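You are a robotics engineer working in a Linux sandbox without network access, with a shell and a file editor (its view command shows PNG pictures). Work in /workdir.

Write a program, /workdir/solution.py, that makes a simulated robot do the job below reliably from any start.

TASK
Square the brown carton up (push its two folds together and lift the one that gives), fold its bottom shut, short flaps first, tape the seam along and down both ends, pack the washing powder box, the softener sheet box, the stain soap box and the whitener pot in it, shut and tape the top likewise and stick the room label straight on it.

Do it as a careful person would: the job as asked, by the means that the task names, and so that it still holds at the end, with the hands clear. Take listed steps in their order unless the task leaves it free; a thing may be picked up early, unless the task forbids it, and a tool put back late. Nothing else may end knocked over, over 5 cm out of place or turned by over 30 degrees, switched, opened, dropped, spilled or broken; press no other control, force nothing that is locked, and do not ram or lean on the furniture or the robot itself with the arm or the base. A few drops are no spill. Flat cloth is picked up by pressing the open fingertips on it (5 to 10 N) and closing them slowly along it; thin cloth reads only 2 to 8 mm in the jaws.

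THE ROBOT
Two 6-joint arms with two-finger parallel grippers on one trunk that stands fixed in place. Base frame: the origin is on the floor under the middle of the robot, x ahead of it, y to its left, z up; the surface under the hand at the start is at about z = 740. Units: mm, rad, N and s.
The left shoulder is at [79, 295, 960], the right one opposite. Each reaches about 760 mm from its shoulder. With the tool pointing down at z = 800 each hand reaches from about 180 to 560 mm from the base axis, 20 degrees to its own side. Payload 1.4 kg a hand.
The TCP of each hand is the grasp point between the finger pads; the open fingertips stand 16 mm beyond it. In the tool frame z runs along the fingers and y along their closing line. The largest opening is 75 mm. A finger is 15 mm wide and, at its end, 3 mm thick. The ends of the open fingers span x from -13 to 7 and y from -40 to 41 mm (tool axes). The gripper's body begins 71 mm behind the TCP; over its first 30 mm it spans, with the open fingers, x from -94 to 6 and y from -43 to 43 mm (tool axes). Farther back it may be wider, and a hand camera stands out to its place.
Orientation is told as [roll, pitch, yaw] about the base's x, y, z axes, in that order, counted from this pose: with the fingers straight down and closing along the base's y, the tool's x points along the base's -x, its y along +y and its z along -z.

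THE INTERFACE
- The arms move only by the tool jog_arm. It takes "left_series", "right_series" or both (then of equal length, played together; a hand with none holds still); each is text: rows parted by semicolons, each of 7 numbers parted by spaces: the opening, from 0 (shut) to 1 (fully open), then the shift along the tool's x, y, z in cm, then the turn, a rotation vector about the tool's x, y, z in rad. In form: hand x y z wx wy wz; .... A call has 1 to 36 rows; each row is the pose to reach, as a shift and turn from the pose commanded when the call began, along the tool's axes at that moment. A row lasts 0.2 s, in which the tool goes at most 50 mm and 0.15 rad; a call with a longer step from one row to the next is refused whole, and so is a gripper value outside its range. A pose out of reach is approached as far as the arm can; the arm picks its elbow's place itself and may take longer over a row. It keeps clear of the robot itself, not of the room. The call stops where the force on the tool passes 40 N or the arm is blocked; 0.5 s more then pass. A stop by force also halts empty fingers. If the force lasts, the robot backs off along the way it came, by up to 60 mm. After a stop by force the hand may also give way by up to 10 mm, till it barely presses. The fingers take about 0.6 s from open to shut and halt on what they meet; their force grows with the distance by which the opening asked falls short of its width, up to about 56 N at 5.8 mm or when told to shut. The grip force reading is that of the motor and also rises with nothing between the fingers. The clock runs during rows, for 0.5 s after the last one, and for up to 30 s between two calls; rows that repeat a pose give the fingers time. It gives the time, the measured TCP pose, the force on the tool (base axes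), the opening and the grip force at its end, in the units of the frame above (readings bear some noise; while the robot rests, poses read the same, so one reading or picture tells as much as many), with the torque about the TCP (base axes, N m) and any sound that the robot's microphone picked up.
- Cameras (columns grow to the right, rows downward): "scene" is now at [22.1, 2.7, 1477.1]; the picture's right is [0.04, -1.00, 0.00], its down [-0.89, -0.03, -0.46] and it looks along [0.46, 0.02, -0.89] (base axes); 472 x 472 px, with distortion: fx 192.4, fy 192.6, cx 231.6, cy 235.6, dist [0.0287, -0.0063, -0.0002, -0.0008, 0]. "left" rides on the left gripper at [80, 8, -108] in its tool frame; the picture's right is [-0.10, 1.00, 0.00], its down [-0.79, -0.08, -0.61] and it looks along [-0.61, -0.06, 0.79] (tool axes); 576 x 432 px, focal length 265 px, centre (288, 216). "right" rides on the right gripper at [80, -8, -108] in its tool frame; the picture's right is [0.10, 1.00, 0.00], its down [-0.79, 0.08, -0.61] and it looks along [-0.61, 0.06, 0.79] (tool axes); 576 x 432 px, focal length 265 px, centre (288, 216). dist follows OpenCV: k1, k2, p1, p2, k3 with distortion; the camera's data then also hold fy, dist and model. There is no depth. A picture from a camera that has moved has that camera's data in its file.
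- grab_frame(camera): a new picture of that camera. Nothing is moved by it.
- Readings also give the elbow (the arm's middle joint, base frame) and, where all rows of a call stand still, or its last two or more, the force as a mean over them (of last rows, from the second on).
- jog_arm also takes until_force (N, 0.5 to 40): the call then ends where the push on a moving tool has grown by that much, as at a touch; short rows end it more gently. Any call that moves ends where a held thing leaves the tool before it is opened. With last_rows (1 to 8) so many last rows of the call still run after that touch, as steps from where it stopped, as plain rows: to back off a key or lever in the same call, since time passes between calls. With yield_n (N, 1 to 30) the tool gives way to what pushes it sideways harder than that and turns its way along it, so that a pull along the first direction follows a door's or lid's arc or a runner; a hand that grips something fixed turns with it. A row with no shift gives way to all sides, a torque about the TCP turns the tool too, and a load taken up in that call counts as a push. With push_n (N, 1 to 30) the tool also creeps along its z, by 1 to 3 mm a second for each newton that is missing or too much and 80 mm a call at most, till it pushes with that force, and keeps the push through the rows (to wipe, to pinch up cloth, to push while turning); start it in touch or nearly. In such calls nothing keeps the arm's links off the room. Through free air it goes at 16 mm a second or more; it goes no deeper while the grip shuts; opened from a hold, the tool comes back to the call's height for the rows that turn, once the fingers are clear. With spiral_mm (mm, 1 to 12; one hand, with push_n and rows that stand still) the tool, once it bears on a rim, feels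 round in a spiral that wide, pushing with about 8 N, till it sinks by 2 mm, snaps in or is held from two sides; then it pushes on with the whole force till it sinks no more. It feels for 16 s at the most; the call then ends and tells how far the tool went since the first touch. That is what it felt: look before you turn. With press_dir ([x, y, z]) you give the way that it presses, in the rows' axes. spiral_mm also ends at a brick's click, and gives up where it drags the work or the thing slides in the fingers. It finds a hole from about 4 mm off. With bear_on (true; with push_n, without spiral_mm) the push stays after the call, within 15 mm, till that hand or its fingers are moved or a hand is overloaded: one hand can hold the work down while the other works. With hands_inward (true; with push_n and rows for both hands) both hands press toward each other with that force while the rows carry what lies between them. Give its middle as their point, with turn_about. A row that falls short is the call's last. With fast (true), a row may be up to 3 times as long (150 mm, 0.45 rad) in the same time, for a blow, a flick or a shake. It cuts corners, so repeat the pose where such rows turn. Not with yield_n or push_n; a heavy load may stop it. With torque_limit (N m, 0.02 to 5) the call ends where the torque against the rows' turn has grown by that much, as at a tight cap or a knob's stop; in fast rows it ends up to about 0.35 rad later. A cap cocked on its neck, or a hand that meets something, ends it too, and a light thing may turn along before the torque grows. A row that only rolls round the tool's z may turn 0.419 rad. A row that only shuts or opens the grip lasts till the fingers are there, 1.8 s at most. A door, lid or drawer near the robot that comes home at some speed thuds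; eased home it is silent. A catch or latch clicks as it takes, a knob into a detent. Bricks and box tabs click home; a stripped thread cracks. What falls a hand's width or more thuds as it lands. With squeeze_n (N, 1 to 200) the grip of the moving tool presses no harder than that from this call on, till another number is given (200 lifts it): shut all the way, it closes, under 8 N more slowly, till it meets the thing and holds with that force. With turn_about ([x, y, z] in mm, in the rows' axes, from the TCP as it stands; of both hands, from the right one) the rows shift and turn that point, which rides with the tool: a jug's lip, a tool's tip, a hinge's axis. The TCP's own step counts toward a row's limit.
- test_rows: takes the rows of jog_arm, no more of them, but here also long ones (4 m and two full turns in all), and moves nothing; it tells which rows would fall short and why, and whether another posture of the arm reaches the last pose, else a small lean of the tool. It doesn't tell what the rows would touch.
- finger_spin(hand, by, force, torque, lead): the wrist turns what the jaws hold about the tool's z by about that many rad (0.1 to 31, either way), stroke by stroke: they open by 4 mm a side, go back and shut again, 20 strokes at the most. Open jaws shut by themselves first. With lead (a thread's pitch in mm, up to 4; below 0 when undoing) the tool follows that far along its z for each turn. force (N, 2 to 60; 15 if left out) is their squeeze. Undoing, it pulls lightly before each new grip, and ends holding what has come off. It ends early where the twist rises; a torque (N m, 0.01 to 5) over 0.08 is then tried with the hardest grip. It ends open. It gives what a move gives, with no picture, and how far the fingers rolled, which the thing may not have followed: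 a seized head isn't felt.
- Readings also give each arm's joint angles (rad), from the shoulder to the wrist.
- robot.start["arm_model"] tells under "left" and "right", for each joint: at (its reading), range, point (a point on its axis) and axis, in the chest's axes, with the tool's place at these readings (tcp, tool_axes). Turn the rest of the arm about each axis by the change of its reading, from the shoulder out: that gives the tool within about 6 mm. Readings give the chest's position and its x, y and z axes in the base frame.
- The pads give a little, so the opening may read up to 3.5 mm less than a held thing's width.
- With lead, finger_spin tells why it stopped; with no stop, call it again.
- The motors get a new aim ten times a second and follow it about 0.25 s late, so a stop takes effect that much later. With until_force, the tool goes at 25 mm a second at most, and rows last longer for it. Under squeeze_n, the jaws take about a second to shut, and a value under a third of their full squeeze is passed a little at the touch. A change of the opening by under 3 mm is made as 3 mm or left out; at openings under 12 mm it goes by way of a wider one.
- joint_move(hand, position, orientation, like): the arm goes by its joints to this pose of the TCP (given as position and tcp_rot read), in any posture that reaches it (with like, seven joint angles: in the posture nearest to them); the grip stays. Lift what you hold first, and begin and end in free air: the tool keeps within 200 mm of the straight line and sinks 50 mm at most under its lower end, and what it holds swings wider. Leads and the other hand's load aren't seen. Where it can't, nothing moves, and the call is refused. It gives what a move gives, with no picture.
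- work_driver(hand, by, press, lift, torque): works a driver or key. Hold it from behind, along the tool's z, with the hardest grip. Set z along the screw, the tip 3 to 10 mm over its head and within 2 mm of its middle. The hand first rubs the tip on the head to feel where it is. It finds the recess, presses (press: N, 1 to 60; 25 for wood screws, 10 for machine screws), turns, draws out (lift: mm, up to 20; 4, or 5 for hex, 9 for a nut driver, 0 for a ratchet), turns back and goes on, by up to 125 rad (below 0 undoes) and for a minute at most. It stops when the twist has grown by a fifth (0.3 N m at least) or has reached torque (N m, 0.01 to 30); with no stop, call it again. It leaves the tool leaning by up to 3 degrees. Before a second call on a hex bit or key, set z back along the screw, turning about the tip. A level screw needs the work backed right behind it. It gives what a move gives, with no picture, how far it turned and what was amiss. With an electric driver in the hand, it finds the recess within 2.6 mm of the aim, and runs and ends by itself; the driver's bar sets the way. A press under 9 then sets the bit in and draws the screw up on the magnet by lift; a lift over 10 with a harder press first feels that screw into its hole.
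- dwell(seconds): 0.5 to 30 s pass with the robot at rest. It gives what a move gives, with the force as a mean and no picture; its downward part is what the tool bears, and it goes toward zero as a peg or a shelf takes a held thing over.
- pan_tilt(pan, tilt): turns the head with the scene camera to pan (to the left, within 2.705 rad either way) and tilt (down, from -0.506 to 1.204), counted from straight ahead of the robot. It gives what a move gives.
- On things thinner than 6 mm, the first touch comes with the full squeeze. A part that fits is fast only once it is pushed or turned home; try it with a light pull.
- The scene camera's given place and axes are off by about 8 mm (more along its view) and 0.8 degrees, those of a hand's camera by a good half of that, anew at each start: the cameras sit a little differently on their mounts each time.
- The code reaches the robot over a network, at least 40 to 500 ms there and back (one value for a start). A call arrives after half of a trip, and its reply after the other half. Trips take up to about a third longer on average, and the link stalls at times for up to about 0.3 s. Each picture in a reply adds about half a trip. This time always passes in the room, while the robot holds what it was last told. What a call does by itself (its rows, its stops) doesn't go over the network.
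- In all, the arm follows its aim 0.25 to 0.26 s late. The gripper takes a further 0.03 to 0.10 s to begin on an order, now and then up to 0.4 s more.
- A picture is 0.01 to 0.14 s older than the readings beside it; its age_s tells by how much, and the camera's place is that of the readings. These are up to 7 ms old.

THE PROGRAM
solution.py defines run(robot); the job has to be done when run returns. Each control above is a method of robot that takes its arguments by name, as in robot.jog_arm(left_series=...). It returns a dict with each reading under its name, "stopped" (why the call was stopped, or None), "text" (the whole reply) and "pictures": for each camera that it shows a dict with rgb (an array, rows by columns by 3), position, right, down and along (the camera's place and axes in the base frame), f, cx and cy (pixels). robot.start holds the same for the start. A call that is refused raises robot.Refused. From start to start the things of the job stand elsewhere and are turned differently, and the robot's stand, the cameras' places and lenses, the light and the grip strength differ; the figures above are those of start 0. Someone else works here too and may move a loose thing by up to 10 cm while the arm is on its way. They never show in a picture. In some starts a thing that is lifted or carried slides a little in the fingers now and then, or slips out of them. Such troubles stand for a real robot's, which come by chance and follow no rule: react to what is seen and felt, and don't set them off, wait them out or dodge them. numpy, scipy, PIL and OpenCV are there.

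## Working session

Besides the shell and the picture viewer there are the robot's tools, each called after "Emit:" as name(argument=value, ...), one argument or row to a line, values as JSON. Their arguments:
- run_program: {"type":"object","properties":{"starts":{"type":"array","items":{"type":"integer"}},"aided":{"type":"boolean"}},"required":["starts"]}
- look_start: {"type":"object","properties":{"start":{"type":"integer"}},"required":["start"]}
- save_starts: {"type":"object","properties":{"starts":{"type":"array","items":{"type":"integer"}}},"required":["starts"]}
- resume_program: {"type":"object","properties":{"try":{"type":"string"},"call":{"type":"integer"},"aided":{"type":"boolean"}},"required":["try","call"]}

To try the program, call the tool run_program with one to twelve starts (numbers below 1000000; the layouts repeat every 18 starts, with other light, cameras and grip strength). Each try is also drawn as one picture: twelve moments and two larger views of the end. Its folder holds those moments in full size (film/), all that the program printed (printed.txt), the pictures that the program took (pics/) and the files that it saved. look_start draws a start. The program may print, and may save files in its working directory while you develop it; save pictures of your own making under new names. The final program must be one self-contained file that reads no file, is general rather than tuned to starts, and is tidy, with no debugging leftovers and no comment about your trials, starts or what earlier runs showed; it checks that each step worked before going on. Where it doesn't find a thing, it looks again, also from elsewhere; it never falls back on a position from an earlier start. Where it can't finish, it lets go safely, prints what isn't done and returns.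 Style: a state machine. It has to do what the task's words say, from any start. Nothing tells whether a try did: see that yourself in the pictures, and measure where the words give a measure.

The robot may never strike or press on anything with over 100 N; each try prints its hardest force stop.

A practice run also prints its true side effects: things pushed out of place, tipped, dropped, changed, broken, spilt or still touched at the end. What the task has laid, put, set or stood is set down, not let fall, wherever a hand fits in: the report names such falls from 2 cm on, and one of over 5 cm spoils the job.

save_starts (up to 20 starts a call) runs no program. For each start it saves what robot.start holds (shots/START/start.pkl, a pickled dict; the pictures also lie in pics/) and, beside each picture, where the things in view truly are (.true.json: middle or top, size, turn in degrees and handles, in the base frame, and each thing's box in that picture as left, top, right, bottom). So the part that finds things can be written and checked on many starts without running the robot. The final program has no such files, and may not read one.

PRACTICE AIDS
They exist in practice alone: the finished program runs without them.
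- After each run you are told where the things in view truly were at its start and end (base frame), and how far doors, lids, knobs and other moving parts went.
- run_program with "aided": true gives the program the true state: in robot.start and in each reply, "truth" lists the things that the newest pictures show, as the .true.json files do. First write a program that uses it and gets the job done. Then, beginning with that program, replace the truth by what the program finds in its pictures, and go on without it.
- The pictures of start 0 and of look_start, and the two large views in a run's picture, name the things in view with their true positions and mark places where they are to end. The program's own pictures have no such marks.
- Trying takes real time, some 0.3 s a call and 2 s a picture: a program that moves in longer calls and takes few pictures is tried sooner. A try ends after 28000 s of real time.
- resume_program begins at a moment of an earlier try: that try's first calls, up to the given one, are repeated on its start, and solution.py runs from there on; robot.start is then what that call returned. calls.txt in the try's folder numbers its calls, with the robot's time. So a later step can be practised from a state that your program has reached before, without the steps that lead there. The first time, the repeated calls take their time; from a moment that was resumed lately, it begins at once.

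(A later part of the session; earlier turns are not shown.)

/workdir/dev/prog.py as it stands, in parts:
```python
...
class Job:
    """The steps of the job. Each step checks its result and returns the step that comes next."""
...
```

```bash
cd /workdir && cat src/e_tape.py src/f_turn.py src/z_run.py
```

```text
    # ------------------------------------------------------------ the tape gun

    def see_gun(self, views, guess, spread):
        fit = fit_outlines(lambda x: gun_scene(views, lying_gun(*x)), guess, spread,
                           (5, 3, 3) if len(views[0].rgb) == len(views[0].rgb[0]) else (30, 20, 12, 8, 5, 3))
        return fit.x if fit.good(0.2, 18) else None

    def find_gun(self):
        """Where the gun lies on its side: x, y and yaw."""
        view = self.rig.snap('scene')
        guesses = []
        for points in view.patches(ORANGE, GUN_LEVEL + 24, 3000)[:3]:
            hub = (points.min(0) + points.max(0)) / 2
            guesses += [np.r_[(hub - rz(yaw) @ HUB)[:2] + (x, y), yaw]
                        for x, y, yaw in grid((-20, 0, 20), (-20, 0, 20), range(-180, 180, 10))]
        if guesses:
            best = best_overlap(lambda x: gun_scene([view], lying_gun(*x))[:1], guesses)
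            found = self.see_gun([view], best, (15, 15, 8))
            if found is not None:
                return found
        raise Trouble('the tape gun is not to be seen')

    def grip_gun(self, place, grip):
        """Close the right hand on the gun's handle; gives where the gun lies."""
        rig = self.rig
        above = lying_gun(*place).carry(grip).shifted(75 * UP, gap=OPEN)
        rig.travel(self.blocks(), right=above)
        place = self.see_gun([rig.snap('right')], place, (15, 15, 6))
        if place is None:
            raise Trouble('the tape gun is not where it was')
        aim = replace(lying_gun(*place).carry(grip), gap=60)
        rig.move(pace=25, hold=0, right=aim.shifted(25 * UP))
        rig.follow(2, right=[aim])
        rig.move(rows=4, right=replace(self.right.aim, gap=PINCH))
        if not 18 < self.right.width < 27:
            raise Trouble('the right hand missed the handle')
        return place

    def let_go_of_gun(self):
        self.right.carry()
        self.hold = None
        aim = replace(self.right.now(), gap=60)
        self.rig.move(rows=3, hold=0, right=aim)
        self.rig.move(pace=25, right=aim.shifted(100 * UP))

    def drag_gun(self, place, goal):
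        """Slide and turn the gun on the table."""
        place = self.grip_gun(place, DRAG_GRIP)
        grip = lying_gun(*place).inverse().carry(replace(self.right.now(), gap=PINCH))
        way = [lying_gun(*(place + (goal - place) * t)).carry(grip) for t in np.linspace(0, 1, 9)[1:]]
        self.rig.move(pace=20, hold=0, right=way)
        self.rig.follow(2, right=way[-1:])
        self.let_go_of_gun()

    def see_hold(self):
        """Find how the gun sits in the right hand."""
        view, hand = self.rig.snap('right'), self.right.now()

        def slid(x):
            turn = from_rotvec(np.radians(x[3:]))
            return WORK_GRIP.inverse().carry(Aim(HANDLE - turn @ HANDLE + x[:3], turn))

        fit = fit_outlines(lambda x: gun_scene([view], hand.carry(slid(x))), np.zeros(6), (10, 1, 6, 1, 3, 3),
                           (45, 30, 20, 12, 8, 5, 3))
        if not fit.good(0.3, 15):
            raise Trouble('the gun sits badly in the hand')
        self.hold = hold = slid(fit.x)
        self.right.carry(hold.p + GUN_POINTS @ hold.R.T, GUN_WEIGHT, hold.at(20 * EX), hold.at(ROLLER))

    def take_gun(self):
        """Pick up the gun; it is first turned on the table so that the wrist can roll it round the carton."""
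        rig = self.rig
        self.park('right')
        place = self.find_gun()
        if self.gun_home is None:
            self.gun_home = place
            x, y = np.clip(place[:2], (330, -470), (390, -430))
            self.gun_rest = vec(x, y, heading(vec(x - 80, y + 245)) + 85)
        if self.right.room(lying_gun(*place).carry(WORK_GRIP), rig.fixed) < 20:
            self.drag_gun(place, self.gun_rest)
            place = self.gun_rest
        self.grip_gun(place, WORK_GRIP)
        self.see_hold()
        rig.move(pace=20, right=self.right.aim.shifted(110 * UP))
        return self.tape_seam

    def lay_gun_down(self):
        rig = self.rig
        aim = replace(lying_gun(*self.gun_rest).carry(self.hold.inverse()), gap=PINCH)
        rig.travel(self.blocks(), right=aim.shifted(100 * UP))
        rig.move(pace=20, hold=0, right=aim.shifted(20 * UP))
        rig.move(rows=4, right=replace(aim, load=np.r_[-5 * UP, 0, 0, 0]))
        self.let_go_of_gun()
        return self.return_gun if self.packed else self.tip_over

    def return_gun(self):
        self.drag_gun(self.gun_rest, self.gun_home)
        return None

    # ------------------------------------------------------------ taping

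    def roller_at(self, place, push=np.zeros(3), tilt=None):
        """The gun with its roller's axis at a place given from the middle of the seam."""
        carton, (x, _, z) = self.carton, place
        if tilt is None:
            tilt = np.interp(x, (-124, -100, 50, 110, 124), (36, 39, 70, 76, 82)) + max(0, -z) / 10 * (x > 0)
        R, push = carton.R @ ry(tilt) @ rx(90), carton.R @ push
        lever = R @ (ROLLER - HANDLE)
        self.give = np.cross(np.cross(lever, push), lever) / 1000 / GRIP_STIFFNESS
        return put(carton.at(*(place + LID * UP + self.roller_shift)) + self.give, R @ self.hold.R.T, PINCH, push,
                   self.hold.at(ROLLER))

    def roller_now(self):
        place = self.right.now().at(self.hold.at(ROLLER)) - self.give
        return (place - self.carton.centre) @ self.carton.R - LID * UP - self.roller_shift

    def steer(self, place, push=np.zeros(3), tilt=None, rows=2):
        """One step with the gun, while the left hand takes up its push along the seam."""
        aims = dict(right=self.roller_at(place, push, tilt))
        if self.brace:
            aims['left'] = self.brace(-0.8 * push[0])
            self.left.extra = np.zeros(3)
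        self.rig.track(rows=rows, pressing=True, **aims)
        if self.right.width < 15:
            raise Trouble('the gun slipped out of the hand')
        return self.roller_now()

    def hover(self, *places):
        """Take the roller through the air."""
        for place in places:
            now = self.steer(vec(*place))
        for _ in range(2):
            if norm(now - places[-1]) > 5:
                now = self.steer(vec(*places[-1]))

    def press_on(self, place, inward):
        self.steer(place, 2.5 * inward)
        return self.steer(place, TAPE_PRESS * inward, rows=3)

    def roll(self, start, end, inward):
        """Roll tape on from start to end, and more slowly near the end."""
        way, length, gone = unit(end - start), norm(end - start), 0
        for _ in range(int(length / 11) + 3):
            gone = min(length, gone + (22 if length - gone > 45 else 11))
            now = self.steer(start + gone * way, TAPE_PRESS * inward + 1.2 * way)
            if any('snap' in sound for sound in self.rig.heard):
                raise Trouble('the tape tore')
            if (now - end) @ way > -4 or (now - end) @ inward > 25:
                return now
        raise Trouble('the roller does not get on')

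    def ease(self, back):
        """Take the load off the roller where it is."""
        self.right.extra = np.zeros(3)
        return self.steer(self.roller_now() + 3 * back, rows=5)

    def sight_gun(self):
        """Find the carton anew, and compare the gun's place in the same picture with where the arm has it."""
        view, gun = self.rig.snap('scene'), self.right.now().carry(self.hold).shifted(-self.give)
        behind = copy.deepcopy(view)
        behind.hide([gun.p + GUN_POINTS @ gun.R.T], 3)
        carton, fit = self.see_carton([behind], self.carton, (8, 5, 3, 0.01))
        if fit.good(0.4):
            self.carton = carton
        fit = fit_outlines(lambda x: gun_scene([view], gun.shifted(carton.R @ x)), np.zeros(3), (5, 7, 4), (5, 3, 3))
        if fit.good(0.35, 15):
            self.roller_shift[:2] = -fit.x[:2]

    def tape_seam(self):
        """Roll the tape up the far end, along the seam and down the near end, and cut it there."""
        rig, end = self.rig, LONG / 2 + 14

        def astride(z, gap, down=0, ahead=0):
            carton = self.carton
            return put(carton.at(-78, 0, LID + z), pointing(carton.yaw, 52), gap, carton.R @ vec(ahead, 0, -down))

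        def behind(z, down=0, ahead=0):
            carton = self.carton
            return put(carton.at(70, 0, LID + z), pointing(carton.yaw - 75, 50), CLOSED,
                       carton.R @ vec(ahead, 0, -down))

        self.roller_shift, self.brace, rig.heard = np.zeros(3), None, []
        rig.travel(self.blocks(), right=self.roller_at(vec(50, 0, 75)))
        self.see_hold()
        rig.travel(self.blocks(), left=astride(80, 60))
        rig.follow(1, left=[astride(45, 60), astride(30, 56, 4), astride(15, 44, 9), astride(0, 38, 15)], pressing=True)
        self.carton = replace(self.carton, upper=(90, 90, 90, 90))

        rig.move(hold=0, right=[self.roller_at(vec(end + 24, 0, 30), tilt=74), self.roller_at(vec(end + 24, 0, -20))])
        self.hover((end + 18, 0, -50), (end + 10, 0, -50))
        self.brace = lambda ahead: astride(0, 38, 15, ahead)
        start = vec(end, 0, min(-50, self.press_on(vec(end, 0, -52), -EX)[2]))
        self.roller_shift[0] += np.clip(self.roll(start, vec(end, 0, -13), -EX)[0] - end, -15, 15)
        self.ease(-UP)
        self.brace = None
        self.hover((end + 5, 0, 2), (end, 0, 18), (100, 0, 19))

        self.roller_shift[2] += np.clip(self.press_on(vec(100, 0, 12), -UP)[2] - 12, -15, 15)
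        self.roll(vec(100, 0, 12), vec(50, 0, 12), -UP)
        rig.move(rows=3, left=[astride(0, 38), astride(35, 38)])
        rig.move(left=astride(45, 38).shifted(190 * EY))
        self.stand_back('left')
        self.roller_shift[2] += self.roll(vec(50, 0, 12), vec(-40, 0, 12), -UP)[2] - 12
        self.sight_gun()
        rig.travel(self.blocks(), left=behind(50))
        rig.follow(1, left=[behind(15), behind(0, 15)], pressing=True)
        now = self.roll(self.roller_now() * (1, 0, 0) + 12 * UP, vec(-98, 0, 12), -UP)
        self.roller_shift[2] += np.clip(now[2] - 12, -6, 6)
        if self.ease(EX)[2] > 0:
            self.hover((-end + 8, 0, 18), (-end - 6, 0, 8), (-end - 7, 0, -13))
        else:
            self.hover((-end - 7, 0, -13))

        self.brace = lambda ahead: behind(0, 15, ahead)
        self.press_on(vec(-end, 0, -13), EX)
        self.roll(vec(-end, 0, -13), vec(-end, 0, -54), EX)
        for tilt in range(44, 75, 5):
            self.steer(vec(-end, 0, -54), TAPE_PRESS * EX, tilt)
            if any('snap' in sound for sound in rig.heard):
                break
        self.right.extra = np.zeros(3)
        self.steer(vec(-end - 3, 0, -50), tilt=tilt, rows=4)
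        self.brace = None
        rig.move(hold=0, right=[self.roller_at(vec(-end - 18, 0, -40), tilt=60),
                                self.roller_at(vec(-end - 18, 0, 45), tilt=65)])
        rig.move(left=[behind(0), behind(60)])
        self.stand_back('left')
        if not any('snap' in sound for sound in rig.heard):
            raise Trouble('the tape was not cut')
        return self.lay_gun_down

    # ------------------------------------------------------------ turning the carton over

    def look_at_carton(self):
        self.carton, fit = self.see_carton([self.rig.snap('scene')], self.carton, (20, 20, 10, 0.01),
                                           grid((-30, 0, 30), (-30, 0, 30), (-12, 0, 12), [0]))
        if not fit.good(0.4):
            raise Trouble('the carton is not as it should be')

    def clamp(self, centre, yaw, pitch, out=0, force=0):
        """Both hands on the middles of the long walls; the open left hand keeps the carton from turning."""
        aims = {}
        for name, arm in self.rig.arms.items():
            side = rz(yaw) @ EY * arm.side
            R = rz(yaw) @ ry(pitch - 62) @ frame(vec(0, -arm.side * cos(42), -sin(42)), UP)
            aims[name] = put(centre + side * (SHORT / 2 + 6 + out), R, OPEN if arm.side > 0 else CLOSED, -force * side)
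        return aims

    def tip_over(self):
        """Take the carton between both hands and stand it on its far end, with its open top towards the robot."""
        rig = self.rig
        self.park('right')
        self.look_at_carton()
        centre, yaw = self.carton.centre, self.carton.yaw
        goal = vec(*self.spot[:2], TABLE + LONG / 2 + CARD)
        high = vec(*goal[:2], STANDING + 60)
        rig.travel(self.blocks(), **self.clamp(centre + 70 * UP, yaw, 15, 60))
        rig.move(hold=0, **self.clamp(centre, yaw, 0, 25))
        rig.follow(1, **{name: [aim] for name, aim in self.clamp(centre, yaw, 0, 10).items()})
        for station, rows in (((centre, yaw, 0, 0, 2), 3), ((centre, yaw, 0, 0, CLAMP_FORCE), 3),
                              (((centre + high) / 2, yaw / 2, 0, 0, CLAMP_FORCE), 3),
                              *(((high, 0, pitch, 0, CLAMP_FORCE), 3) for pitch in range(0, 91, 15)),
                              ((goal + 25 * UP, 0, 90, 0, CLAMP_FORCE), 4), ((goal - 6 * UP, 0, 90, 0, CLAMP_FORCE), 4)):
            rig.track(rows=rows, pressing=True, **self.clamp(*station))
        rig.move(rows=4, hold=0, **self.clamp(goal, 0, 90, 2))
        rig.move(rows=3, hold=0, **self.clamp(goal + 10 * UP, 0, 90, 40))
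        rig.move(hold=0, **self.clamp(goal + 80 * UP, 0, 60, 80))
        self.carton = Carton(goal, ry(-90), lower=(90, 90, 90, 90))
        self.stand_back()
        self.look_at_carton()
        return self.turn_upright

    def turn_upright(self):
        """Take the carton by its upper flap and set it down on its taped bottom."""
        rig, tube = self.rig, self.carton
        self.take_upper_flap(tube)
        upright = replace(tube, centre=vec(*self.spot[:2], TABLE + LID), R=LEVEL)
        self.swing_up(tube, replace(upright, centre=upright.centre + 35 * UP))
        rig.move(pace=15, right=self.flap_pinch(upright, PINCH))
        self.carton = upright
        self.look_at_carton()
        return self.bend_near_flap_out

    def bend_near_flap_out(self):
        """Bend the near flap outward, so that the hand's camera has room over the carton."""
        rig = self.rig
        rig.travel(self.blocks(), left=self.over_flap(NEAR, 35, 105, CLOSED, -8))
        rig.move(left=self.over_flap(NEAR, 30, 56, CLOSED, -8), hold=0)
        way = [self.over_flap(NEAR, inward, up, CLOSED, -8, 6, -force) for inward, up, force in
               ((8, 56, 0), (-10, 55, 2), (-26, 49, 3), (-39, 39, 4), (-49, 24, 4), (-54, 6, 4), (-54, -12, 4))]
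        rig.follow(left=way, right=self.resisting(self.right, way), repeats=1)
        rig.wait(3)
        rig.move(pace=25, left=[self.over_flap(NEAR, -45, 35, CLOSED, -8), self.over_flap(NEAR, -20, 105, CLOSED, -8)])
        self.carton = replace(self.carton, upper=(-55, 0, 0, 0))
        self.let_go_of_flap()
        self.stand_back()
        self.look_at_carton()
        return None

def run(robot):
    job = Job(robot)
    step = job.get_ready
    while step:
        step = step()
```

```bash
cd /workdir && cat dev/build.py dev/dry2.py dev/stubs.py dev/lg.py dev/off.py; ls dev
```

```text
"""build.py [final | STOP_AT] [exp]: writes solution.py"""
import sys,glob
src=''.join(open(f).read() for f in sorted(glob.glob('/workdir/src/[a-y]_*.py')))
args=sys.argv[1:]; exp=open('/workdir/dev/exp.py').read() if 'exp' in args else ''
arg=([a for a in args if a!='exp']+[''])[0]
if arg=='final': out=src+open('/workdir/src/z_run.py').read()
else:
    open('/workdir/dev/prog.py','w').write(src+open('/workdir/dev/harness.py').read().replace('@STOP@',arg)+exp)
    out="import sys\nsys.path.insert(0,'/workdir/dev')\nsys.dont_write_bytecode=True\nimport shutil; shutil.copy('/workdir/dev/prog.py','prog.py')\nfrom prog import run\n"
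open('/workdir/solution.py','w').write(out)
"""dry2.py start [first step]: geometric dry run; the arms do as told and things are where they are expected"""
import os,sys,pickle,json,glob; os.environ['DRY']='1'; sys.dont_write_bytecode=True; sys.path.insert(0,'/workdir/dev')
import prog; from prog import *
n=sys.argv[1] if len(sys.argv)>1 else '0'
class Fake:
    class Refused(Exception): pass
    def __init__(s): s.start=pickle.load(open(f'/workdir/shots/{n}/start.pkl','rb')); s.t=0
    def __getattr__(s,c):
        def f(**k):
            s.t+=k.get('seconds',.65)+.2*max(k.get(h+'_series','').count(';')+1 for h in ('left','right')); Dev.clock=s.t
            return dict(text='clock',stopped=None,pictures=s.start['pictures'])
        return f
_p=Rig.play
def play(s,steps):
    _p(s,steps)
    for a in s.arms.values(): a.q=joints_for(a.side,a.aim.p,a.aim.R)[0]-a.offset+PLAY*a.way; a.width=a.aim.gap or 2.6
Rig.play=play
rb=Fake(); TR={t['name']:t for f in glob.glob(f'/workdir/shots/{n}/pics/*true.json') for t in json.load(open(f))['things']}
def find_flat(s,v):
    if s.spot is not None: return vec(400,-60,0)
    c=TR.get('brown carton',dict(centre=[470,-60,0],yaw=-90)); a=c['yaw']+90; return np.r_[(vec(*c['centre'])-75*rz(a)[:,1])[:2],a]
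Job.find_flat=find_flat; Job.map_table=lambda s,v:setattr(s.rig,'fixed',[PLATFORM,MAST,Block(vec(550,-60,740)+ry(40)@vec(40,0,160),ry(40),vec(40,270,170))])
prog.fingertips=lambda v:np.zeros((2,2)); prog.best_overlap=lambda s,c:min(c,key=norm)
if os.path.exists('/workdir/dev/stubs.py'): exec(open('/workdir/dev/stubs.py').read())
os.chdir('/tmp'); run(rb)


GUNS={0:(320,-430,-10),1:(457,-474,4),6:(399,-333,8),12:(341,-372,-3),4:(348,-452,10),2:(300,-474,-17),3:(475,-340,17),5:(300,-335,17)}
def find_gun(s): return vec(*GUNS[int(n)]) if s.gun_rest is None else s.gun_rest
Job.find_gun=find_gun
_pl=Rig.play
def play2(s,steps):
    _pl(s,steps)
    if s.right.aim.gap==0 and caller().startswith(('grip_gun','drag_gun','take_gun','tape','lay_','hover','roll','press_on','ease','return_g')): s.right.width=22
Rig.play=play2
"""lg.py RUN STEP [n lines] [skip]: compact log"""
import sys,re,glob
f=glob.glob('/workdir/runs/*%s/log.txt'%sys.argv[1])[-1]; L=open(f).read().split('\n')
i=[k for k,l in enumerate(L) if l.startswith('==') and sys.argv[2] in l]; i=i[0] if i else 0
n=int(sys.argv[3]) if len(sys.argv)>3 else 40; i+=int(sys.argv[4]) if len(sys.argv)>4 else 0
for l in L[i:i+n]:
    if "['taken']" in l: continue
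    print(re.sub(r' r\d+ ',' ',re.sub(r'^(\d+) \w+:\d+',r'\1',l)).replace('mid','')[:230])
import os,sys,glob,pickle; sys.dont_write_bytecode=True; sys.path.insert(0,'/workdir/dev')
import prog; from prog import *
fit_outlines=prog._fit
def load(f):
    f=glob.glob('/workdir/runs/'+f)[0]
    v,truth,arms,carton,hold=pickle.load(open(f,'rb')); v.rgb=v.rgb.astype(np.float32); v.shares={}
    v.truth={t['name']:t for t in truth}; v.arms,v.carton,v.hold,v.file=arms,carton,hold,f
    return v
def draw(v,faces,z=2,size=400,pad=30):
    im=cv2.resize(v.rgb[...,::-1].astype(np.uint8),None,fx=z,fy=z,interpolation=cv2.INTER_CUBIC); P=(v.project(np.vstack(faces))+.5)*z-.5
    for q in faces: cv2.polylines(im,[np.int32(((v.project(q)+.5)*z-.5)*8)],True,(0,255,0),1,cv2.LINE_AA,3)
    P=np.clip(P,0,im.shape[1::-1]); c=(P.min(0)+P.max(0))/2; r=int(np.ptp(P,axis=0).max()/2+pad)
    return cv2.resize(cv2.getRectSubPix(im,(2*r,2*r),tuple(map(float,c))),(size,size),interpolation=cv2.INTER_AREA)
def sheet(ims,cols=3,f='/workdir/tmp/m.jpg'):
    ims=list(ims)+[np.zeros_like(ims[0])]*(-len(ims)%cols)
    cv2.imwrite(f,np.vstack([np.hstack(ims[i:i+cols]) for i in range(0,len(ims),cols)]))
__pycache__
build.py
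col.py
dry.py
dry2.py
exp.py
fit.py
gun.py
harness.py
lg.py
lib.py
lib0.py
mont.py
off.py
prog.py
st.py
stubs.py
vis.py
```

```bash
cd /workdir && cat dev/harness.py && cat >> dev/stubs.py <<'EOF'
_st=Job.steer
def steer(s,place,push=np.zeros(3),tilt=None,rows=2):
    r=_st(s,place,push,tilt,rows)
    if tilt and tilt>=54 and place[0]<-100: s.rig.heard.append('heard: snap')
    return r
Job.steer=steer
EOF
sed -i 's/self.roll(vec(50, 0, 12), vec(-40, 0, 12), -UP)/self.roll(vec(50, 0, 12), vec(-66, 0, 12), -UP)/' src/e_tape.py && python dev/build.py && FROM=take_gun python dev/dry2.py 4 2>&1 | tail -70
```

```text
# ================================================================ practice harness
import glob, os, pickle, sys, time, traceback
np.set_printoptions(precision=1, suppress=True, linewidth=220)
DRY = bool(os.environ.get('DRY'))
STOP_AT = os.environ.get('STOP_AT') or '@STOP@'
LOG = None
def log(*a):
    print(*a, file=LOG, flush=True)
class Dev:
    loud = not os.environ.get('FROM')
    n = 0; truth = []; pics = 0; job = None; clock = 0; reply = None; step = ''; data = []
def T(name):
    for t in Dev.truth:
        if t['name'] in (name, 'brown carton ' + name): return t
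def carton_text():
    o = []; head = ''
    for t in Dev.truth:
        n = t['name']
        if n.startswith('brown carton ') and 'now' in t:
            k = ''.join(w[0] if w != 'bottom' else 'B' for w in n.split()[2:]); v = t['now']
            if k == 'bw': k, v = 'lw', 180 - v
            if k == 'rw': k = 'lw'
            if abs(v) > 2.5 and not any(x.startswith(k + '=') for x in o): o.append('%s=%d' % (k, v))
    f, b, l, r = T('brown carton'), T('back wall'), T('left wall'), T('right wall')
    if f and b: head = 'mid(%d,%d,%d)' % tuple((vec(*f['centre']) + vec(*b['centre'])) / 2)
    elif l and r: head = 'mid(%d,%d,%d)' % tuple((vec(*l['centre']) + vec(*r['centre'])) / 2)
    else: head = ' '.join('%s(%d,%d,%d)' % (k, *t['centre']) for k, t in zip('FBLR', (f, b, l, r)) if t)
    if f: head += ' y%d t%d' % (f['yaw'], f['tilt'])
    return head + ' ' + ' '.join(sorted(o))
def true_gun(model):
    t = T('red tape gun')
    if not t or 'handles' not in t: return None
    from scipy.optimize import least_squares
    c, h = vec(*t['centre']), vec(*t['handles'][0])
    def f(w):
        R = from_rotvec(w) @ model.R
        return np.r_[c + R @ vec(-93, -17.5, 0) - h, 2 * (np.degrees(np.arccos(np.clip(R[2, 2], -1, 1))) - t['tilt']), w * 3]
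    return Aim(c, from_rotvec(least_squares(f, np.zeros(3)).x) @ model.R)
def ints(v): return str(np.round(v).astype(int).tolist()).replace(' ', '')
def pushed(arm, point):
    places, axes, p, R = chain(arm.side, arm.q + arm.offset); now = Aim(p, R)
    tau = STIFFNESS * (joints_for(arm.side, *arm.sent)[0] - arm.q - arm.friction * arm.way) - (axes * np.cross(now.at(arm.weight_at) - places, arm.weight * UP)).sum(1) / 1000
    J = np.cross(axes, now.at(point) - places) / 1000; w = 1 / (STIFFNESS * arm.friction)
    return np.linalg.lstsq(np.vstack([J * w[:, None], np.eye(3) / 10]), np.r_[tau * w, 0, 0, 0], rcond=None)[0]
def gun_text():
    job = Dev.job; arm = job.right; g = arm.now().carry(job.hold); t = true_gun(g); C = job.carton; a = arm.aim.carry(job.hold)
    loc = lambda p: (p - C.centre) @ C.R - LID * UP
    s = 'G%s b%.0f w%.0f f%s' % (ints(job.roller_now()), np.degrees(np.arctan2(-g.R[2, 0], g.R[2, 1])), arm.width, ints(pushed(arm, job.hold.at(ROLLER)) @ C.R))
    if t: s += ' true%s rot%s' % (ints(loc(t.at(ROLLER))), ints(np.degrees(to_rotvec(g.R.T @ t.R))))
    return s
def caller():
    for f in traceback.extract_stack()[::-1]:
        if f.name in vars(Job) and f.name not in ('steer',) and not f.name.startswith('_'): return '%s:%d' % (f.name[:9], f.lineno)
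_call = Rig.call
def call(self, control, **a):
    r = _call(self, control, **a); Dev.n += 1
    if 'truth' in r: Dev.truth = r['truth']
    if 'left_position' in r: Dev.reply = {k: v for k, v in r.items() if k not in ('pictures', 'truth')}; Dev.clock = r.get('clock', 0)
    extra = [l[:140] for l in r['text'].split('\n') if not l.startswith(('stops so far', 'clock', 'left_', 'right_', 'left joints', 'right joints', 'chest', 'head'))]
    if control == 'jog_arm' and not DRY: Dev.pending = True
    Dev.last = control, [h for h in self.arms if h + '_series' in a], extra
    if control != 'jog_arm' and control != 'grab_frame' and not DRY: log(Dev.n, caller(), control, a.get('camera', ''), carton_text() if control == 'dwell' else '')
    elif extra and not DRY: log('  #', Dev.n, extra)
    return r
Rig.call = call
_play = Rig.play
def play(self, steps):
    if DRY: dry_check(self, steps)
    try: _play(self, steps)
    finally:
        if not DRY:
            for h in steps[0]:
                a = self.arms[h]; Dev.data.append((Dev.n, caller(), h, joints_for(a.side, *a.sent)[0], a.q.copy(), a.way.copy(), a.friction.copy(), a.aim.load.copy(), a.weight, a.force.copy(), len(steps)))
        if not DRY and not caller().startswith(('calibrate', 'park', 'stand_bac')):
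            o = []
            for h in steps[0]:
                arm = self.arms[h]; n, a = arm.now(), arm.aim
                o.append('%s%s e%s r%.0f w%.0f F%.0f' % (h[0], np.round(n.at(TIP)).astype(int).tolist(), np.round(n.at(TIP) - a.at(TIP)).astype(int).tolist(), np.degrees(norm(to_rotvec(n.R @ a.R.T))), arm.width, norm(arm.force)))
            if Dev.job.hold is not None and 'right' in steps[0]: o[-1 if list(steps[0])[-1] == 'right' else 0] = gun_text()
            log(Dev.n, caller(), *[x.replace(', ', ',') for x in o], carton_text())
Rig.play = play
def dry_check(rig, steps):
    job = Dev.job; o = []
    for h in steps[0]:
        arm = rig.arms[h]; m = [joints_for(arm.side, s[h].p, s[h].R)[1] for s in steps]; r = [min((b.distance(B[:, :3]) - B[:, 3]).min() for b in rig.fixed) for B in (arm.balls(s[h]) for s in steps)]
        if min(m) < .06: i = int(np.argmin(m)); o.append('%s ik %.2f@%d/%d %s' % (h[0], min(m), i, len(m), np.round(joints_for(arm.side, steps[i][h].p, steps[i][h].R)[0], 2).tolist()))
        if min(r) < 10: o.append('%s room %d' % (h[0], min(r)))
        if job.carton and os.environ.get('BOX'):
            r = [min((b.distance(B[:, :3]) - B[:, 3]).min() for b in job.carton.panels()[6:]) for B in (arm.balls(s[h]) for s in steps)]
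            if min(r) < 10: o.append('%s box %d' % (h[0], min(r)))
    cur = {h: a.aim for h, a in rig.arms.items()}
    aa = min(ball_gap(*(rig.arms[h].balls({**cur, **s}[h]) for h in cur)) for s in steps[::2] + steps[-1:])
    if aa < 55: o.append('arms %d' % aa)
    if o and Dev.loud: print('   ', caller(), '; '.join(o))
_snap = Rig.snap
def snap(self, camera):
    v = _snap(self, camera)
    if not DRY:
        w = copy.copy(v); w.rgb = v.rgb.astype(np.uint8)
        pickle.dump((w, Dev.truth, {h: a.now() for h, a in self.arms.items()}, Dev.job.carton, Dev.job.hold), open('view_%03d_%s.pkl' % (Dev.n, camera), 'wb'))
    return v
Rig.snap = snap
_plan = Rig.plan
def plan(self, goals, blocks):
    r = _plan(self, goals, blocks)
    if r[0] < 0: (print if DRY else log)('    plan', caller(), list(goals), 'spare %.0f' % r[0])
    return r
Rig.plan = plan
_fit = fit_outlines
def fit_outlines(scene, guess, *a, **k):
    if DRY: return Fit(np.array(guess, float), 100, 100)
    f = _fit(scene, guess, *a, **k); Dev.pics += 1; ims = []
    for view, faces, _ in scene(f.x)[:3]:
        im = cv2.resize(view.rgb[..., ::-1].astype(np.uint8), None, fx=2, fy=2, interpolation=cv2.INTER_CUBIC); P = view.project(np.vstack(faces)) * 2 + .5
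        for q in faces: cv2.polylines(im, [np.int32((view.project(q) * 2 + .5) * 8)], True, (0, 255, 0), 1, cv2.LINE_AA, 3)
        c = np.clip((P.min(0) + P.max(0)) / 2, 0, im.shape[1::-1]); r = int(np.clip(np.ptp(P, axis=0).max() / 2 + 40, 110, 500))
        ims.append(cv2.resize(cv2.getRectSubPix(im, (2 * r, 2 * r), tuple(map(float, c))), (400, 400), interpolation=cv2.INTER_AREA))
    cv2.imwrite('fit_%03d_%02d_%s.jpg' % (Dev.n, Dev.pics, caller().split(':')[0]), np.hstack(ims))
    log('   fit', caller(), f.x[:33], f.matched, '/', f.expected, carton_text()); return f
_see = Job.see_carton
def see_carton(self, *a, **k):
    c, f = _see(self, *a, **k)
    if not DRY: log('   seen', c.centre, 'yaw %.1f corner %.1f' % (heading(c.R[:, 1]) - 90, c.corner), np.round(c.upper).tolist())
    return c, f
Job.see_carton = see_carton
def signature(r): return np.r_[r['clock'], r['left_joint angles'], r['right_joint angles']]
def run(robot):
    global LOG
    LOG = open('log.txt', 'w'); job = Dev.job = Job(robot); name = 'get_ready'; Dev.truth = robot.start.get('truth', [])
    if robot.start.get('clock', 0) > 1:
        sig = signature(robot.start); found = []
        for f in glob.glob('/workdir/runs/*/ck_*.sig'):
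            s = np.loadtxt(f); found.append((abs(s - sig)[1:].max() + abs(s - sig)[0] / 100, -os.path.getmtime(f), f))
        d, _, f = min(found); print('resume', f[14:], round(d, 3))
        name, Dev.n, state, rig = pickle.load(open(f[:-4] + '.pkl', 'rb')); rig['robot'] = robot
        job.rig.__dict__.update(rig); job.__dict__.update(state); [(a.read(robot.start), a.__dict__.setdefault('extra', np.zeros(3)), a.__dict__.setdefault('work_point', None)) for a in job.rig.arms.values()]; job.left, job.right = job.rig.left, job.rig.right
    step = getattr(job, name); t0 = time.time(); marks = []
    while step and step.__name__ != STOP_AT:
        Dev.loud |= step.__name__ == os.environ.get('FROM')
        log('==', Dev.n, step.__name__, 'clock %.0f' % Dev.clock); marks.append('%s@%d' % (step.__name__, Dev.n))
        try: step = job.advance(step) if hasattr(job, 'advance') else step()
        except Trouble as t: print('TROUBLE', Dev.n, step.__name__, t, carton_text()); log('TROUBLE', t); break
        if step and Dev.reply and not DRY:
            f = 'ck_%03d_%s' % (Dev.n, step.__name__); np.savetxt(f + '.sig', signature(Dev.reply))
            pickle.dump((step.__name__, Dev.n, {k: v for k, v in vars(job).items() if k not in ('rig', 'left', 'right', 'brace')}, {k: v for k, v in vars(job.rig).items() if k != 'robot'}), open(f + '.pkl', 'wb'))
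    if not DRY: pickle.dump(Dev.data, open('data.pkl', 'wb'))
    print(' '.join(marks), 'end@%d' % Dev.n, 'clock %.0f real %.0f' % (Dev.clock, time.time() - t0), carton_text())
    plan take_uppe:1165 ['right'] spare -2
    tape_seam:1500 arms 47
    plan bend_near:1587 ['left'] spare -0
    bend_near:1587 l ik 0.05@20/22 [0.83, 0.66, 1.01, 1.49, 1.4, -0.74]
get_ready@0 calibrate@5 place_flat@39 open_carton@48 stand_up@74 square_up@81 fold_short_flaps@91 fold_long_flaps@124 take_gun@137 tape_seam@155 lay_gun_down@217 tip_over@223 turn_upright@245 bend_near_flap_out@252 end@267 clock 529 real 6  
```

```bash
cd /workdir && FROM=take_gun BOX=1 python dev/dry2.py 4 2>&1 | grep -v tape_seam | tail -40
```

```text
    roll:1445 r box 0
    roll:1445 r box 0
    roll:1445 r box 0
    roll:1445 r box 0
    roll:1445 r box 0
    roll:1445 r box 0
    roll:1445 r box 0
    roll:1445 r box 0
    roll:1445 r box 0
    roll:1445 r box 0
    roll:1445 r box 0
    roll:1445 r box 0
    ease:1455 r box 0
    hover:1431 r box 2
    hover:1431 r box 6
    hover:1431 r box 8
    press_on:1437 r box 5; l box 1
    press_on:1438 r box 2; l box 1
    roll:1445 r box 4; l box 1
    roll:1445 l box 1
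    roll:1445 l box 1
    roll:1445 l box 1
    tip_over:1559 l box 8; r box 8
    tip_over:1564 l box 0; r box 0
    tip_over:1564 l box 0; r box 0
    tip_over:1564 l box 0; r box 0
    tip_over:1564 l box 0; r box 0
    tip_over:1564 l box 0; r box 7
    tip_over:1564 l box 0; r box 7
    tip_over:1564 l box 0; r box 7
    tip_over:1564 l box 4; r box 7
    tip_over:1564 l box 3; r box 7
    tip_over:1564 l box 0; r box 7
    tip_over:1564 l box 0; r box 0
    tip_over:1564 l box 0; r box 0
    tip_over:1565 l box 0; r box 0
    turn_upri:1579 r box 1
    plan bend_near:1587 ['left'] spare -0
    bend_near:1587 l ik 0.05@20/22 [0.83, 0.66, 1.01, 1.49, 1.4, -0.74]
    stand_bac:1049 r box 8
```

Emit:
resume_program(
  try="087_start4",
  call=164,
  aided=true,
)

```text
start 4: the program ran to its end; ended at 405 s after 60 calls; force stops 0; side effects: kit carton back bottom is still touched; kit gun is still touched; picture: runs/088_start4/film.png
truly, at the start (base frame, mm): brown carton middle [338.0, -48.0, 742.0], turned -110.0 degrees; washing powder box middle [328.0, 229.0, 760.0], turned 9.0 degrees; brown carton inside top [299.0, -34.0, 818.0], turned -110.0 degrees; softener sheet box middle [315.0, 313.0, 757.0], turned 9.0 degrees; stain soap box middle [259.0, 397.0, 757.0], turned 9.0 degrees; whitener pot middle [344.0, 410.0, 764.0], turned 9.0 degrees; room label middle [580.0, -457.0, 815.0], turned -79.0 degrees; brown carton left wall middle [350.0, -15.0, 748.0], turned to 2.0 degrees (shut 90.0, open 0.0); brown carton back wall middle [287.0, -189.0, 751.0], turned to 178.0 degrees (shut 90.0, open 0.0); brown carton front bottom flap middle [257.0, -19.0, 742.0], turned to 0.0 degrees (shut 90.0, open 0.0); brown carton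 left bottom flap middle [273.0, 13.0, 748.0], turned to 0.0 degrees (shut 90.0, open 0.0); brown carton front top flap middle [419.0, -78.0, 742.0], turned to 0.0 degrees (shut 90.0, open 0.0); brown carton left top flap middle [428.0, -43.0, 748.0], turned to 0.0 degrees (shut 90.0, open 0.0); brown carton back bottom flap middle [206.0, -160.0, 751.0], turned to 0.0 degrees (shut 90.0, open 0.0); brown carton back top flap middle [368.0, -219.0, 751.0], turned to 0.0 degrees (shut 90.0, open 0.0); goods tray middle [315.0, 316.0, 746.0], turned 9.0 degrees
truly, at the end (base frame, mm): brown carton middle [402.0, 19.0, 864.0], turned 177.0 degrees; washing powder box middle [328.0, 229.0, 760.0], turned 9.0 degrees; brown carton inside top [398.0, -58.0, 906.0], turned 177.0 degrees; softener sheet box middle [315.0, 313.0, 757.0], turned 9.0 degrees; room label middle [580.0, -457.0, 815.0], turned -79.0 degrees; brown carton front bottom flap middle [400.0, -19.0, 912.0], turned to 90.4 degrees (shut 90.0, open 0.0); red tape gun middle [194.0, -35.0, 1011.0], turned -2.0 degrees; brown carton back bottom flap middle [395.0, -97.0, 912.0], turned to 90.4 degrees (shut 90.0, open 0.0); brown carton back wall middle [393.0, -135.0, 864.0], turned to 90.6 degrees (shut 90.0, open 0.0); brown carton right bottom flap middle [324.0, -55.0, 907.0], turned to 91.4 degrees (shut 90.0, open 0.0); brown carton front top flap middle [401.0, 18.0, 778.0], turned to 0.4 degrees (shut 90.0, open 0.0); brown carton right wall middle [286.0, -53.0, 864.0], turned to 89.4 degrees (shut 90.0, open 0.0); carton leaflet middle [664.0, -112.0, 873.0], turned -88.0 degrees; brown carton right top flap middle [286.0, -53.0, 782.0], turned to 1.1 degrees (shut 90.0, open 0.0); goods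 tray middle [315.0, 316.0, 746.0], turned 9.0 degrees; label feeder middle [606.0, -452.0, 777.0], turned -79.0 degrees
truly, parts that move: brown carton left wall turns from 90 (shut) to 0 (open) degrees: 2 at the start, 2 to 2 on the way, 2 at the end; brown carton back wall turns from 90 (shut) to 0 (open) degrees: 178 at the start, 90.6 to 178 on the way, 90.6 at the end; brown carton front bottom flap turns from 90 (shut) to 0 (open) degrees: 0 at the start, 0 to 90.4 on the way, 90.4 at the end; brown carton left bottom flap turns from 90 (shut) to 0 (open) degrees: 0 at the start, 0 to 91.2 on the way, 91.1 at the end; brown carton front top flap turns from 90 (shut) to 0 (open) degrees: 0 at the start, -1.2 to 0.8 on the way, 0.4 at the end; brown carton left top flap turns from 90 (shut) to 0 (open) degrees: 0 at the start, 0 to 0 on the way, 0 at the end; brown carton back bottom flap turns from 90 (shut) to 0 (open) degrees: 0 at the start, 0 to 90.4 on the way, 90.4 at the end; brown carton back top flap turns from 90 (shut) to 0 (open) degrees: 0 at the start, 0 to 0.2 on the way, 0.2 at the end
resume 087_start4/ck_164_tape_seam.sig 0.0
TROUBLE 224 tape_seam the tape tore F(402,19,864) R(286,-53,864) y177 t90 bBf=90 fBf=90 lw=89 rBf=91
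tape_seam@164 end@224 clock 405 real 205 F(402,19,864) R(286,-53,864) y177 t90 bBf=90 fBf=90 lw=89 rBf=91
```

```bash
cd /workdir && python dev/lg.py 088_start4 tape_seam 80 | cut -c1-170
```

```text
== 164 tape_seam clock 0
167 G[45,-3,67] b72 w22 f[0,0,1] true[36,-3,67] rot[3,-1,-1] (397,-56,864) y177 t90 bBf=51 fBf=51 lBf=87 lw=89 rBf=91
   fit see_hold:1363 [ 2.  -0.4 -6.4 -0.6 -4.4  1.7] 112 / 160 F(402,21,864) R(286,-51,864) y177 t90 bBf=51 fBf=51 lBf=87 lw=89 rBf=91
170 l[317,-43,993] e[-2,2,-2] w60 F8 F(402,21,864) R(286,-51,864) y177 t90 bBf=51 fBf=51 lBf=87 lw=89 rBf=91
171 l[316,-41,958] e[-4,3,-2] w60 F6 F(402,21,864) R(286,-51,864) y177 t90 bBf=51 fBf=51 lBf=87 lw=89 rBf=91
172 l[317,-46,942] e[-4,0,-4] w56 F6 F(402,21,864) R(286,-51,864) y177 t90 bBf=62 fBf=64 lBf=88 lw=89 rBf=91
173 l[316,-43,922] e[-7,2,-9] w43 F11 F(401,20,864) R(286,-52,864) y177 t90 bBf=84 fBf=83 lBf=89 lw=89 rBf=91
174 l[314,-45,914] e[-10,1,-2] w37 F21 F(401,18,864) R(286,-53,864) y177 t90 bBf=90 fBf=90 lBf=90 lw=89 rBf=91
175 l[316,-46,914] e[-12,0,-2] w37 F18 F(401,17,864) R(285,-55,864) y177 t90 bBf=90 fBf=90 lBf=90 lw=89 rBf=91
176 G[146,-5,-26] b84 w22 f[0,0,1] true[136,2,-23] rot[1,5,-2] F(401,17,864) R(285,-55,864) y177 t90 bBf=90 fBf=90 lBf=90 lw=89 rBf=91
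177 G[139,-2,-49] b87 w22 f[0,0,1] true[127,10,-43] rot[5,5,-3] F(401,17,864) R(286,-55,864) y177 t90 bBf=90 fBf=90 lBf=90 lw=89 rBf=91
178 G[137,-1,-56] b88 w22 f[0,0,1] true[127,10,-51] rot[5,5,-3] F(401,17,864) R(286,-55,864) y177 t90 bBf=90 fBf=90 lBf=90 lw=89 rBf=91
179 G[137,-2,-58] b88 w22 f[0,0,1] true[127,3,-53] rot[0,5,-2] F(401,17,864) R(286,-55,864) y177 t90 bBf=90 fBf=90 lBf=90 lw=89 rBf=91
180 G[136,-1,-58] b88 w22 f[0,0,2] true[127,4,-53] rot[0,5,-2] F(401,17,864) R(286,-55,864) y177 t90 bBf=90 fBf=90 lBf=90 lw=89 rBf=91
  # 181 ['heard: rip']
181 G[136,-1,-48] b86 w22 f[-3,1,0] true[127,6,-43] rot[0,5,-1] l[317,-44,914] e[-3,0,-1] w38 F16 F(401,18,864) R(286,-54,864) y177 t90 bBf=90 fBf=90 lBf=90 lw=89 rBf=91
182 G[132,2,-49] b86 w22 f[-9,0,0] true[126,7,-43] rot[0,5,1] l[318,-43,915] e[-1,1,0] w38 F13 F(401,18,864) R(286,-54,864) y177 t90 bBf=90 fBf=90 lBf=90 lw=89 rBf=91
  # 183 ['heard: rip']
183 G[131,3,-39] b85 w22 f[-9,0,1] true[124,9,-34] rot[0,5,0] l[318,-43,915] e[-1,1,0] w38 F13 F(401,18,864) R(286,-54,864) y177 t90 bBf=90 fBf=90 lBf=90 lw=89 rBf=91
184 G[131,2,-29] b84 w22 f[-9,-1,2] true[124,8,-24] rot[1,5,0] l[318,-43,916] e[-1,1,1] w38 F12 F(401,18,864) R(285,-54,864) y177 t90 bBf=90 fBf=90 lBf=90 lw=89 rBf=91
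  # 185 ['heard: rip']
185 G[130,2,-12] b82 w22 f[-9,-1,1] true[125,7,-7] rot[0,4,1] l[318,-43,916] e[-1,1,1] w38 F12 F(401,18,864) R(285,-54,864) y177 t90 bBf=90 fBf=90 lBf=90 lw=89 rBf=91
186 G[129,3,-11] b82 w22 f[-1,0,-1] true[127,9,-9] rot[2,5,-1] l[315,-43,914] e[-4,1,-1] w38 F15 F(401,18,864) R(285,-54,864) y177 t90 bBf=90 fBf=90 lBf=90 lw=89 rBf=91
187 G[127,-1,-5] b82 w22 f[0,0,1] true[125,3,-1] rot[-1,5,-1] F(401,18,864) R(285,-54,864) y177 t90 bBf=90 fBf=90 lBf=90 lw=89 rBf=91
188 G[122,-2,13] b83 w22 f[0,0,0] true[119,3,17] rot[1,4,-2] F(401,18,864) R(285,-54,864) y177 t90 bBf=90 fBf=90 lBf=90 lw=89 rBf=91
189 G[87,1,16] b78 w22 f[1,0,1] true[83,6,18] rot[-1,5,-2] F(401,18,864) R(285,-53,864) y177 t90 bBf=90 fBf=90 lBf=91 lw=89 rBf=91
190 G[105,0,27] b75 w22 f[0,0,0] true[100,5,30] rot[0,4,-2] F(401,18,864) R(285,-53,864) y177 t90 bBf=90 fBf=90 lBf=91 lw=89 rBf=91
191 G[101,-1,15] b76 w22 f[0,0,1] true[96,4,17] rot[1,4,-2] F(401,18,864) R(285,-53,864) y177 t90 bBf=90 fBf=90 lBf=91 lw=89 rBf=91
  # 192 ['heard: rip']
192 G[97,-3,8] b77 w22 f[0,1,-1] true[93,4,12] rot[1,5,-2] F(401,18,864) R(285,-53,864) y177 t90 bBf=90 fBf=90 lBf=91 lw=89 rBf=91
  # 193 ['heard: rip']
193 G[96,-2,7] b78 w22 f[0,1,-7] true[91,4,11] rot[1,5,-2] F(401,19,864) R(286,-53,864) y177 t90 bBf=90 fBf=90 lBf=91 lw=89 rBf=91
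  # 194 ['heard: rip']
194 G[78,3,12] b75 w22 f[-1,1,-9] true[74,11,11] rot[2,5,-1] F(401,19,864) R(286,-53,864) y177 t90 bBf=90 fBf=90 lBf=91 lw=89 rBf=91
195 G[67,3,12] b74 w22 f[-1,1,-9] true[63,9,12] rot[0,5,-1] F(401,19,864) R(286,-53,864) y177 t90 bBf=90 fBf=90 lBf=91 lw=89 rBf=91
  # 196 ['heard: rip']
196 G[58,2,13] b72 w22 f[-1,0,-9] true[54,8,11] rot[1,5,-1] F(401,19,864) R(286,-53,864) y177 t90 bBf=90 fBf=90 lBf=91 lw=89 rBf=91
197 G[54,1,13] b71 w22 f[-1,0,-8] true[51,8,11] rot[1,5,-1] F(401,19,864) R(286,-53,864) y177 t90 bBf=90 fBf=90 lBf=91 lw=89 rBf=91
198 l[319,-43,945] e[-1,1,-5] w38 F4 F(401,19,864) R(286,-53,864) y177 t90 bBf=90 fBf=90 lBf=91 lw=89 rBf=91
199 l[320,147,961] e[1,1,1] w38 F5 F(401,19,864) R(286,-53,864) y177 t90 bBf=90 fBf=90 lBf=91 lw=89 rBf=91
  # 201 ['heard: rip']
201 G[22,0,14] b67 w22 f[0,0,-8] true[16,7,11] rot[2,5,-1] F(401,19,864) R(286,-53,864) y177 t90 bBf=90 fBf=90 lBf=91 lw=89 rBf=91
202 G[7,0,15] b62 w22 f[0,1,-9] true[1,7,12] rot[2,5,-1] F(401,19,864) R(286,-53,864) y177 t90 bBf=90 fBf=90 lBf=91 lw=89 rBf=91
  # 203 ['heard: rip']
203 G[-15,2,16] b57 w22 f[0,0,-9] true[-21,7,11] rot[1,4,-1] F(401,19,864) R(286,-53,864) y177 t90 bBf=90 fBf=90 lBf=91 lw=89 rBf=91
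204 G[-37,2,17] b52 w22 f[0,0,-9] true[-42,10,12] rot[1,5,-1] F(401,19,864) R(286,-53,864) y177 t90 bBf=90 fBf=90 lBf=91 lw=89 rBf=91
205 G[-46,0,17] b50 w22 f[0,0,-9] true[-51,8,12] rot[1,5,0] F(401,19,864) R(286,-53,864) y177 t90 bBf=90 fBf=90 lBf=91 lw=89 rBf=91
206 G[-60,0,16] b48 w22 f[-1,0,-8] true[-64,6,12] rot[1,5,0] F(401,19,864) R(286,-53,864) y177 t90 bBf=90 fBf=90 lBf=91 lw=89 rBf=91
207 G[-63,-1,16] b46 w22 f[-1,0,-7] true[-69,7,11] rot[0,5,-1] F(401,19,864) R(286,-53,864) y177 t90 bBf=90 fBf=90 lBf=91 lw=89 rBf=91
   fit see_carto:1152 [ 2.3 -1.2 -0.7 -0. ] 55 / 78 F(401,19,864) R(286,-53,864) y177 t90 bBf=90 fBf=90 lw=89 rBf=91
   seen [399.4 -51.5 863. ] yaw -5.3 corner 88.0 [90, 90, 90, 90]
   fit sight_gun:1465 [-8.1 -0.2 -2.3] 28 / 93 F(401,19,864) R(286,-53,864) y177 t90 bBf=90 fBf=90 lw=89 rBf=91
209 l[470,-61,968] e[1,-3,3] w1 F14 F(401,19,864) R(285,-53,864) y177 t90 bBf=90 fBf=90 lw=89 rBf=91
210 l[463,-56,922] e[-6,2,-8] w1 F11 F(401,19,864) R(285,-53,864) y177 t90 bBf=90 fBf=90 lw=89 rBf=91
211 l[463,-55,911] e[-10,4,-8] w1 F18 F(401,19,864) R(286,-53,864) y177 t90 bBf=90 fBf=90 lw=89 rBf=91
212 l[462,-56,911] e[-15,5,-9] w1 F17 F(401,19,864) R(286,-53,864) y177 t90 bBf=90 fBf=90 lw=89 rBf=91
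213 G[-79,1,13] b45 w22 f[-1,-1,-7] true[-83,9,12] rot[1,5,0] F(401,19,864) R(286,-53,864) y177 t90 bBf=90 fBf=90 lw=89 rBf=91
214 G[-87,0,14] b42 w22 f[-1,0,-8] true[-92,8,12] rot[1,5,0] F(401,19,864) R(286,-53,864) y177 t90 bBf=90 fBf=90 lw=89 rBf=91
215 G[-97,2,16] b40 w22 f[-2,-1,-7] true[-102,9,11] rot[1,5,0] F(401,19,864) R(286,-53,864) y177 t90 bBf=90 fBf=90 lw=89 rBf=91
216 G[-93,-1,14] b40 w22 f[1,2,-2] true[-96,5,11] rot[0,4,-1] F(401,19,864) R(286,-53,864) y177 t90 bBf=90 fBf=90 lw=89 rBf=91
  # 217 ['heard: snap']
217 G[-125,8,17] b38 w22 f[0,-2,1] true[-127,16,15] rot[0,5,0] F(401,19,864) R(286,-53,864) y177 t90 bBf=90 fBf=90 lw=89 rBf=91
218 G[-127,-6,3] b37 w22 f[-1,-1,2] true[-130,4,1] rot[0,5,0] F(401,19,864) R(286,-53,864) y177 t90 bBf=90 fBf=90 lw=89 rBf=91
219 G[-127,-7,-19] b36 w22 f[-3,-2,4] true[-129,0,-23] rot[0,4,-1] F(402,19,864) R(286,-53,864) y177 t90 bBf=90 fBf=90 lw=89 rBf=91
220 G[-131,-1,-19] b36 w22 f[-2,-2,3] true[-133,6,-24] rot[-1,5,-1] F(402,19,864) R(286,-53,864) y177 t90 bBf=90 fBf=90 lw=89 rBf=91
221 G[-131,2,-14] b37 w22 f[-2,-2,2] true[-134,9,-19] rot[-1,4,-1] F(402,19,864) R(286,-53,864) y177 t90 bBf=90 fBf=90 lw=89 rBf=91
222 G[-126,0,-12] b37 w22 f[4,2,-1] true[-128,9,-13] rot[0,4,-1] l[460,-57,911] e[-9,1,-4] w1 F18 F(402,19,864) R(286,-53,864) y177 t90 bBf=90 fBf=90 lw=89 rBf=91
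223 G[-125,0,-11] b37 w22 f[10,2,-1] true[-129,8,-13] rot[1,4,-2] l[457,-57,910] e[-12,1,-5] w1 F18 F(402,19,864) R(286,-53,864) y177 t90 bBf=90 fBf=90 lw=89 rBf=91
  # 224 ['heard: rip']
224 G[-123,-5,-27] b36 w22 f[8,0,0] true[-128,3,-31] rot[1,5,-2] l[457,-57,909] e[-13,1,-6] w1 F17 F(402,19,864) R(286,-53,864) y177 t90 bBf=90 fBf=90 lw=89 rBf=91
TROUBLE the tape tore
```

```bash
cd /workdir && ls runs/088_start4 runs/088_start4/film | head -60; ls runs/087_start4/view* ; tail -5 runs/088_start4/calls.txt | cut -c1-300
```

```text
runs/088_start4:
calls.txt
data.pkl
film
film.png
fit_168_01_see_hold.jpg
fit_208_02_see_carto.jpg
fit_208_03_sight_gun.jpg
log.txt
pics
printed.txt
prog.py
solution.py
view_168_right.pkl
view_208_scene.pkl

runs/088_start4/film:
00_277s.png
01_293s.png
02_293s.png
03_308s.png
04_325s.png
05_343s.png
06_343s.png
07_362s.png
08_381s.png
09_385s.png
10_385s.png
11_405s.png
runs/087_start4/view_144_scene.pkl
runs/087_start4/view_146_right.pkl
runs/087_start4/view_157_right.pkl
runs/087_start4/view_163_right.pkl
runs/087_start4/view_167_right.pkl
runs/087_start4/view_170_scene.pkl
runs/087_start4/view_203_scene.pkl
runs/087_start4/view_227_scene.pkl
runs/087_start4/view_231_left.pkl
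220 401.2 s jog_arm
221 402.2 s jog_arm
222 403.1 s jog_arm
223 404.3 s jog_arm
224 405.2 s jog_arm
```

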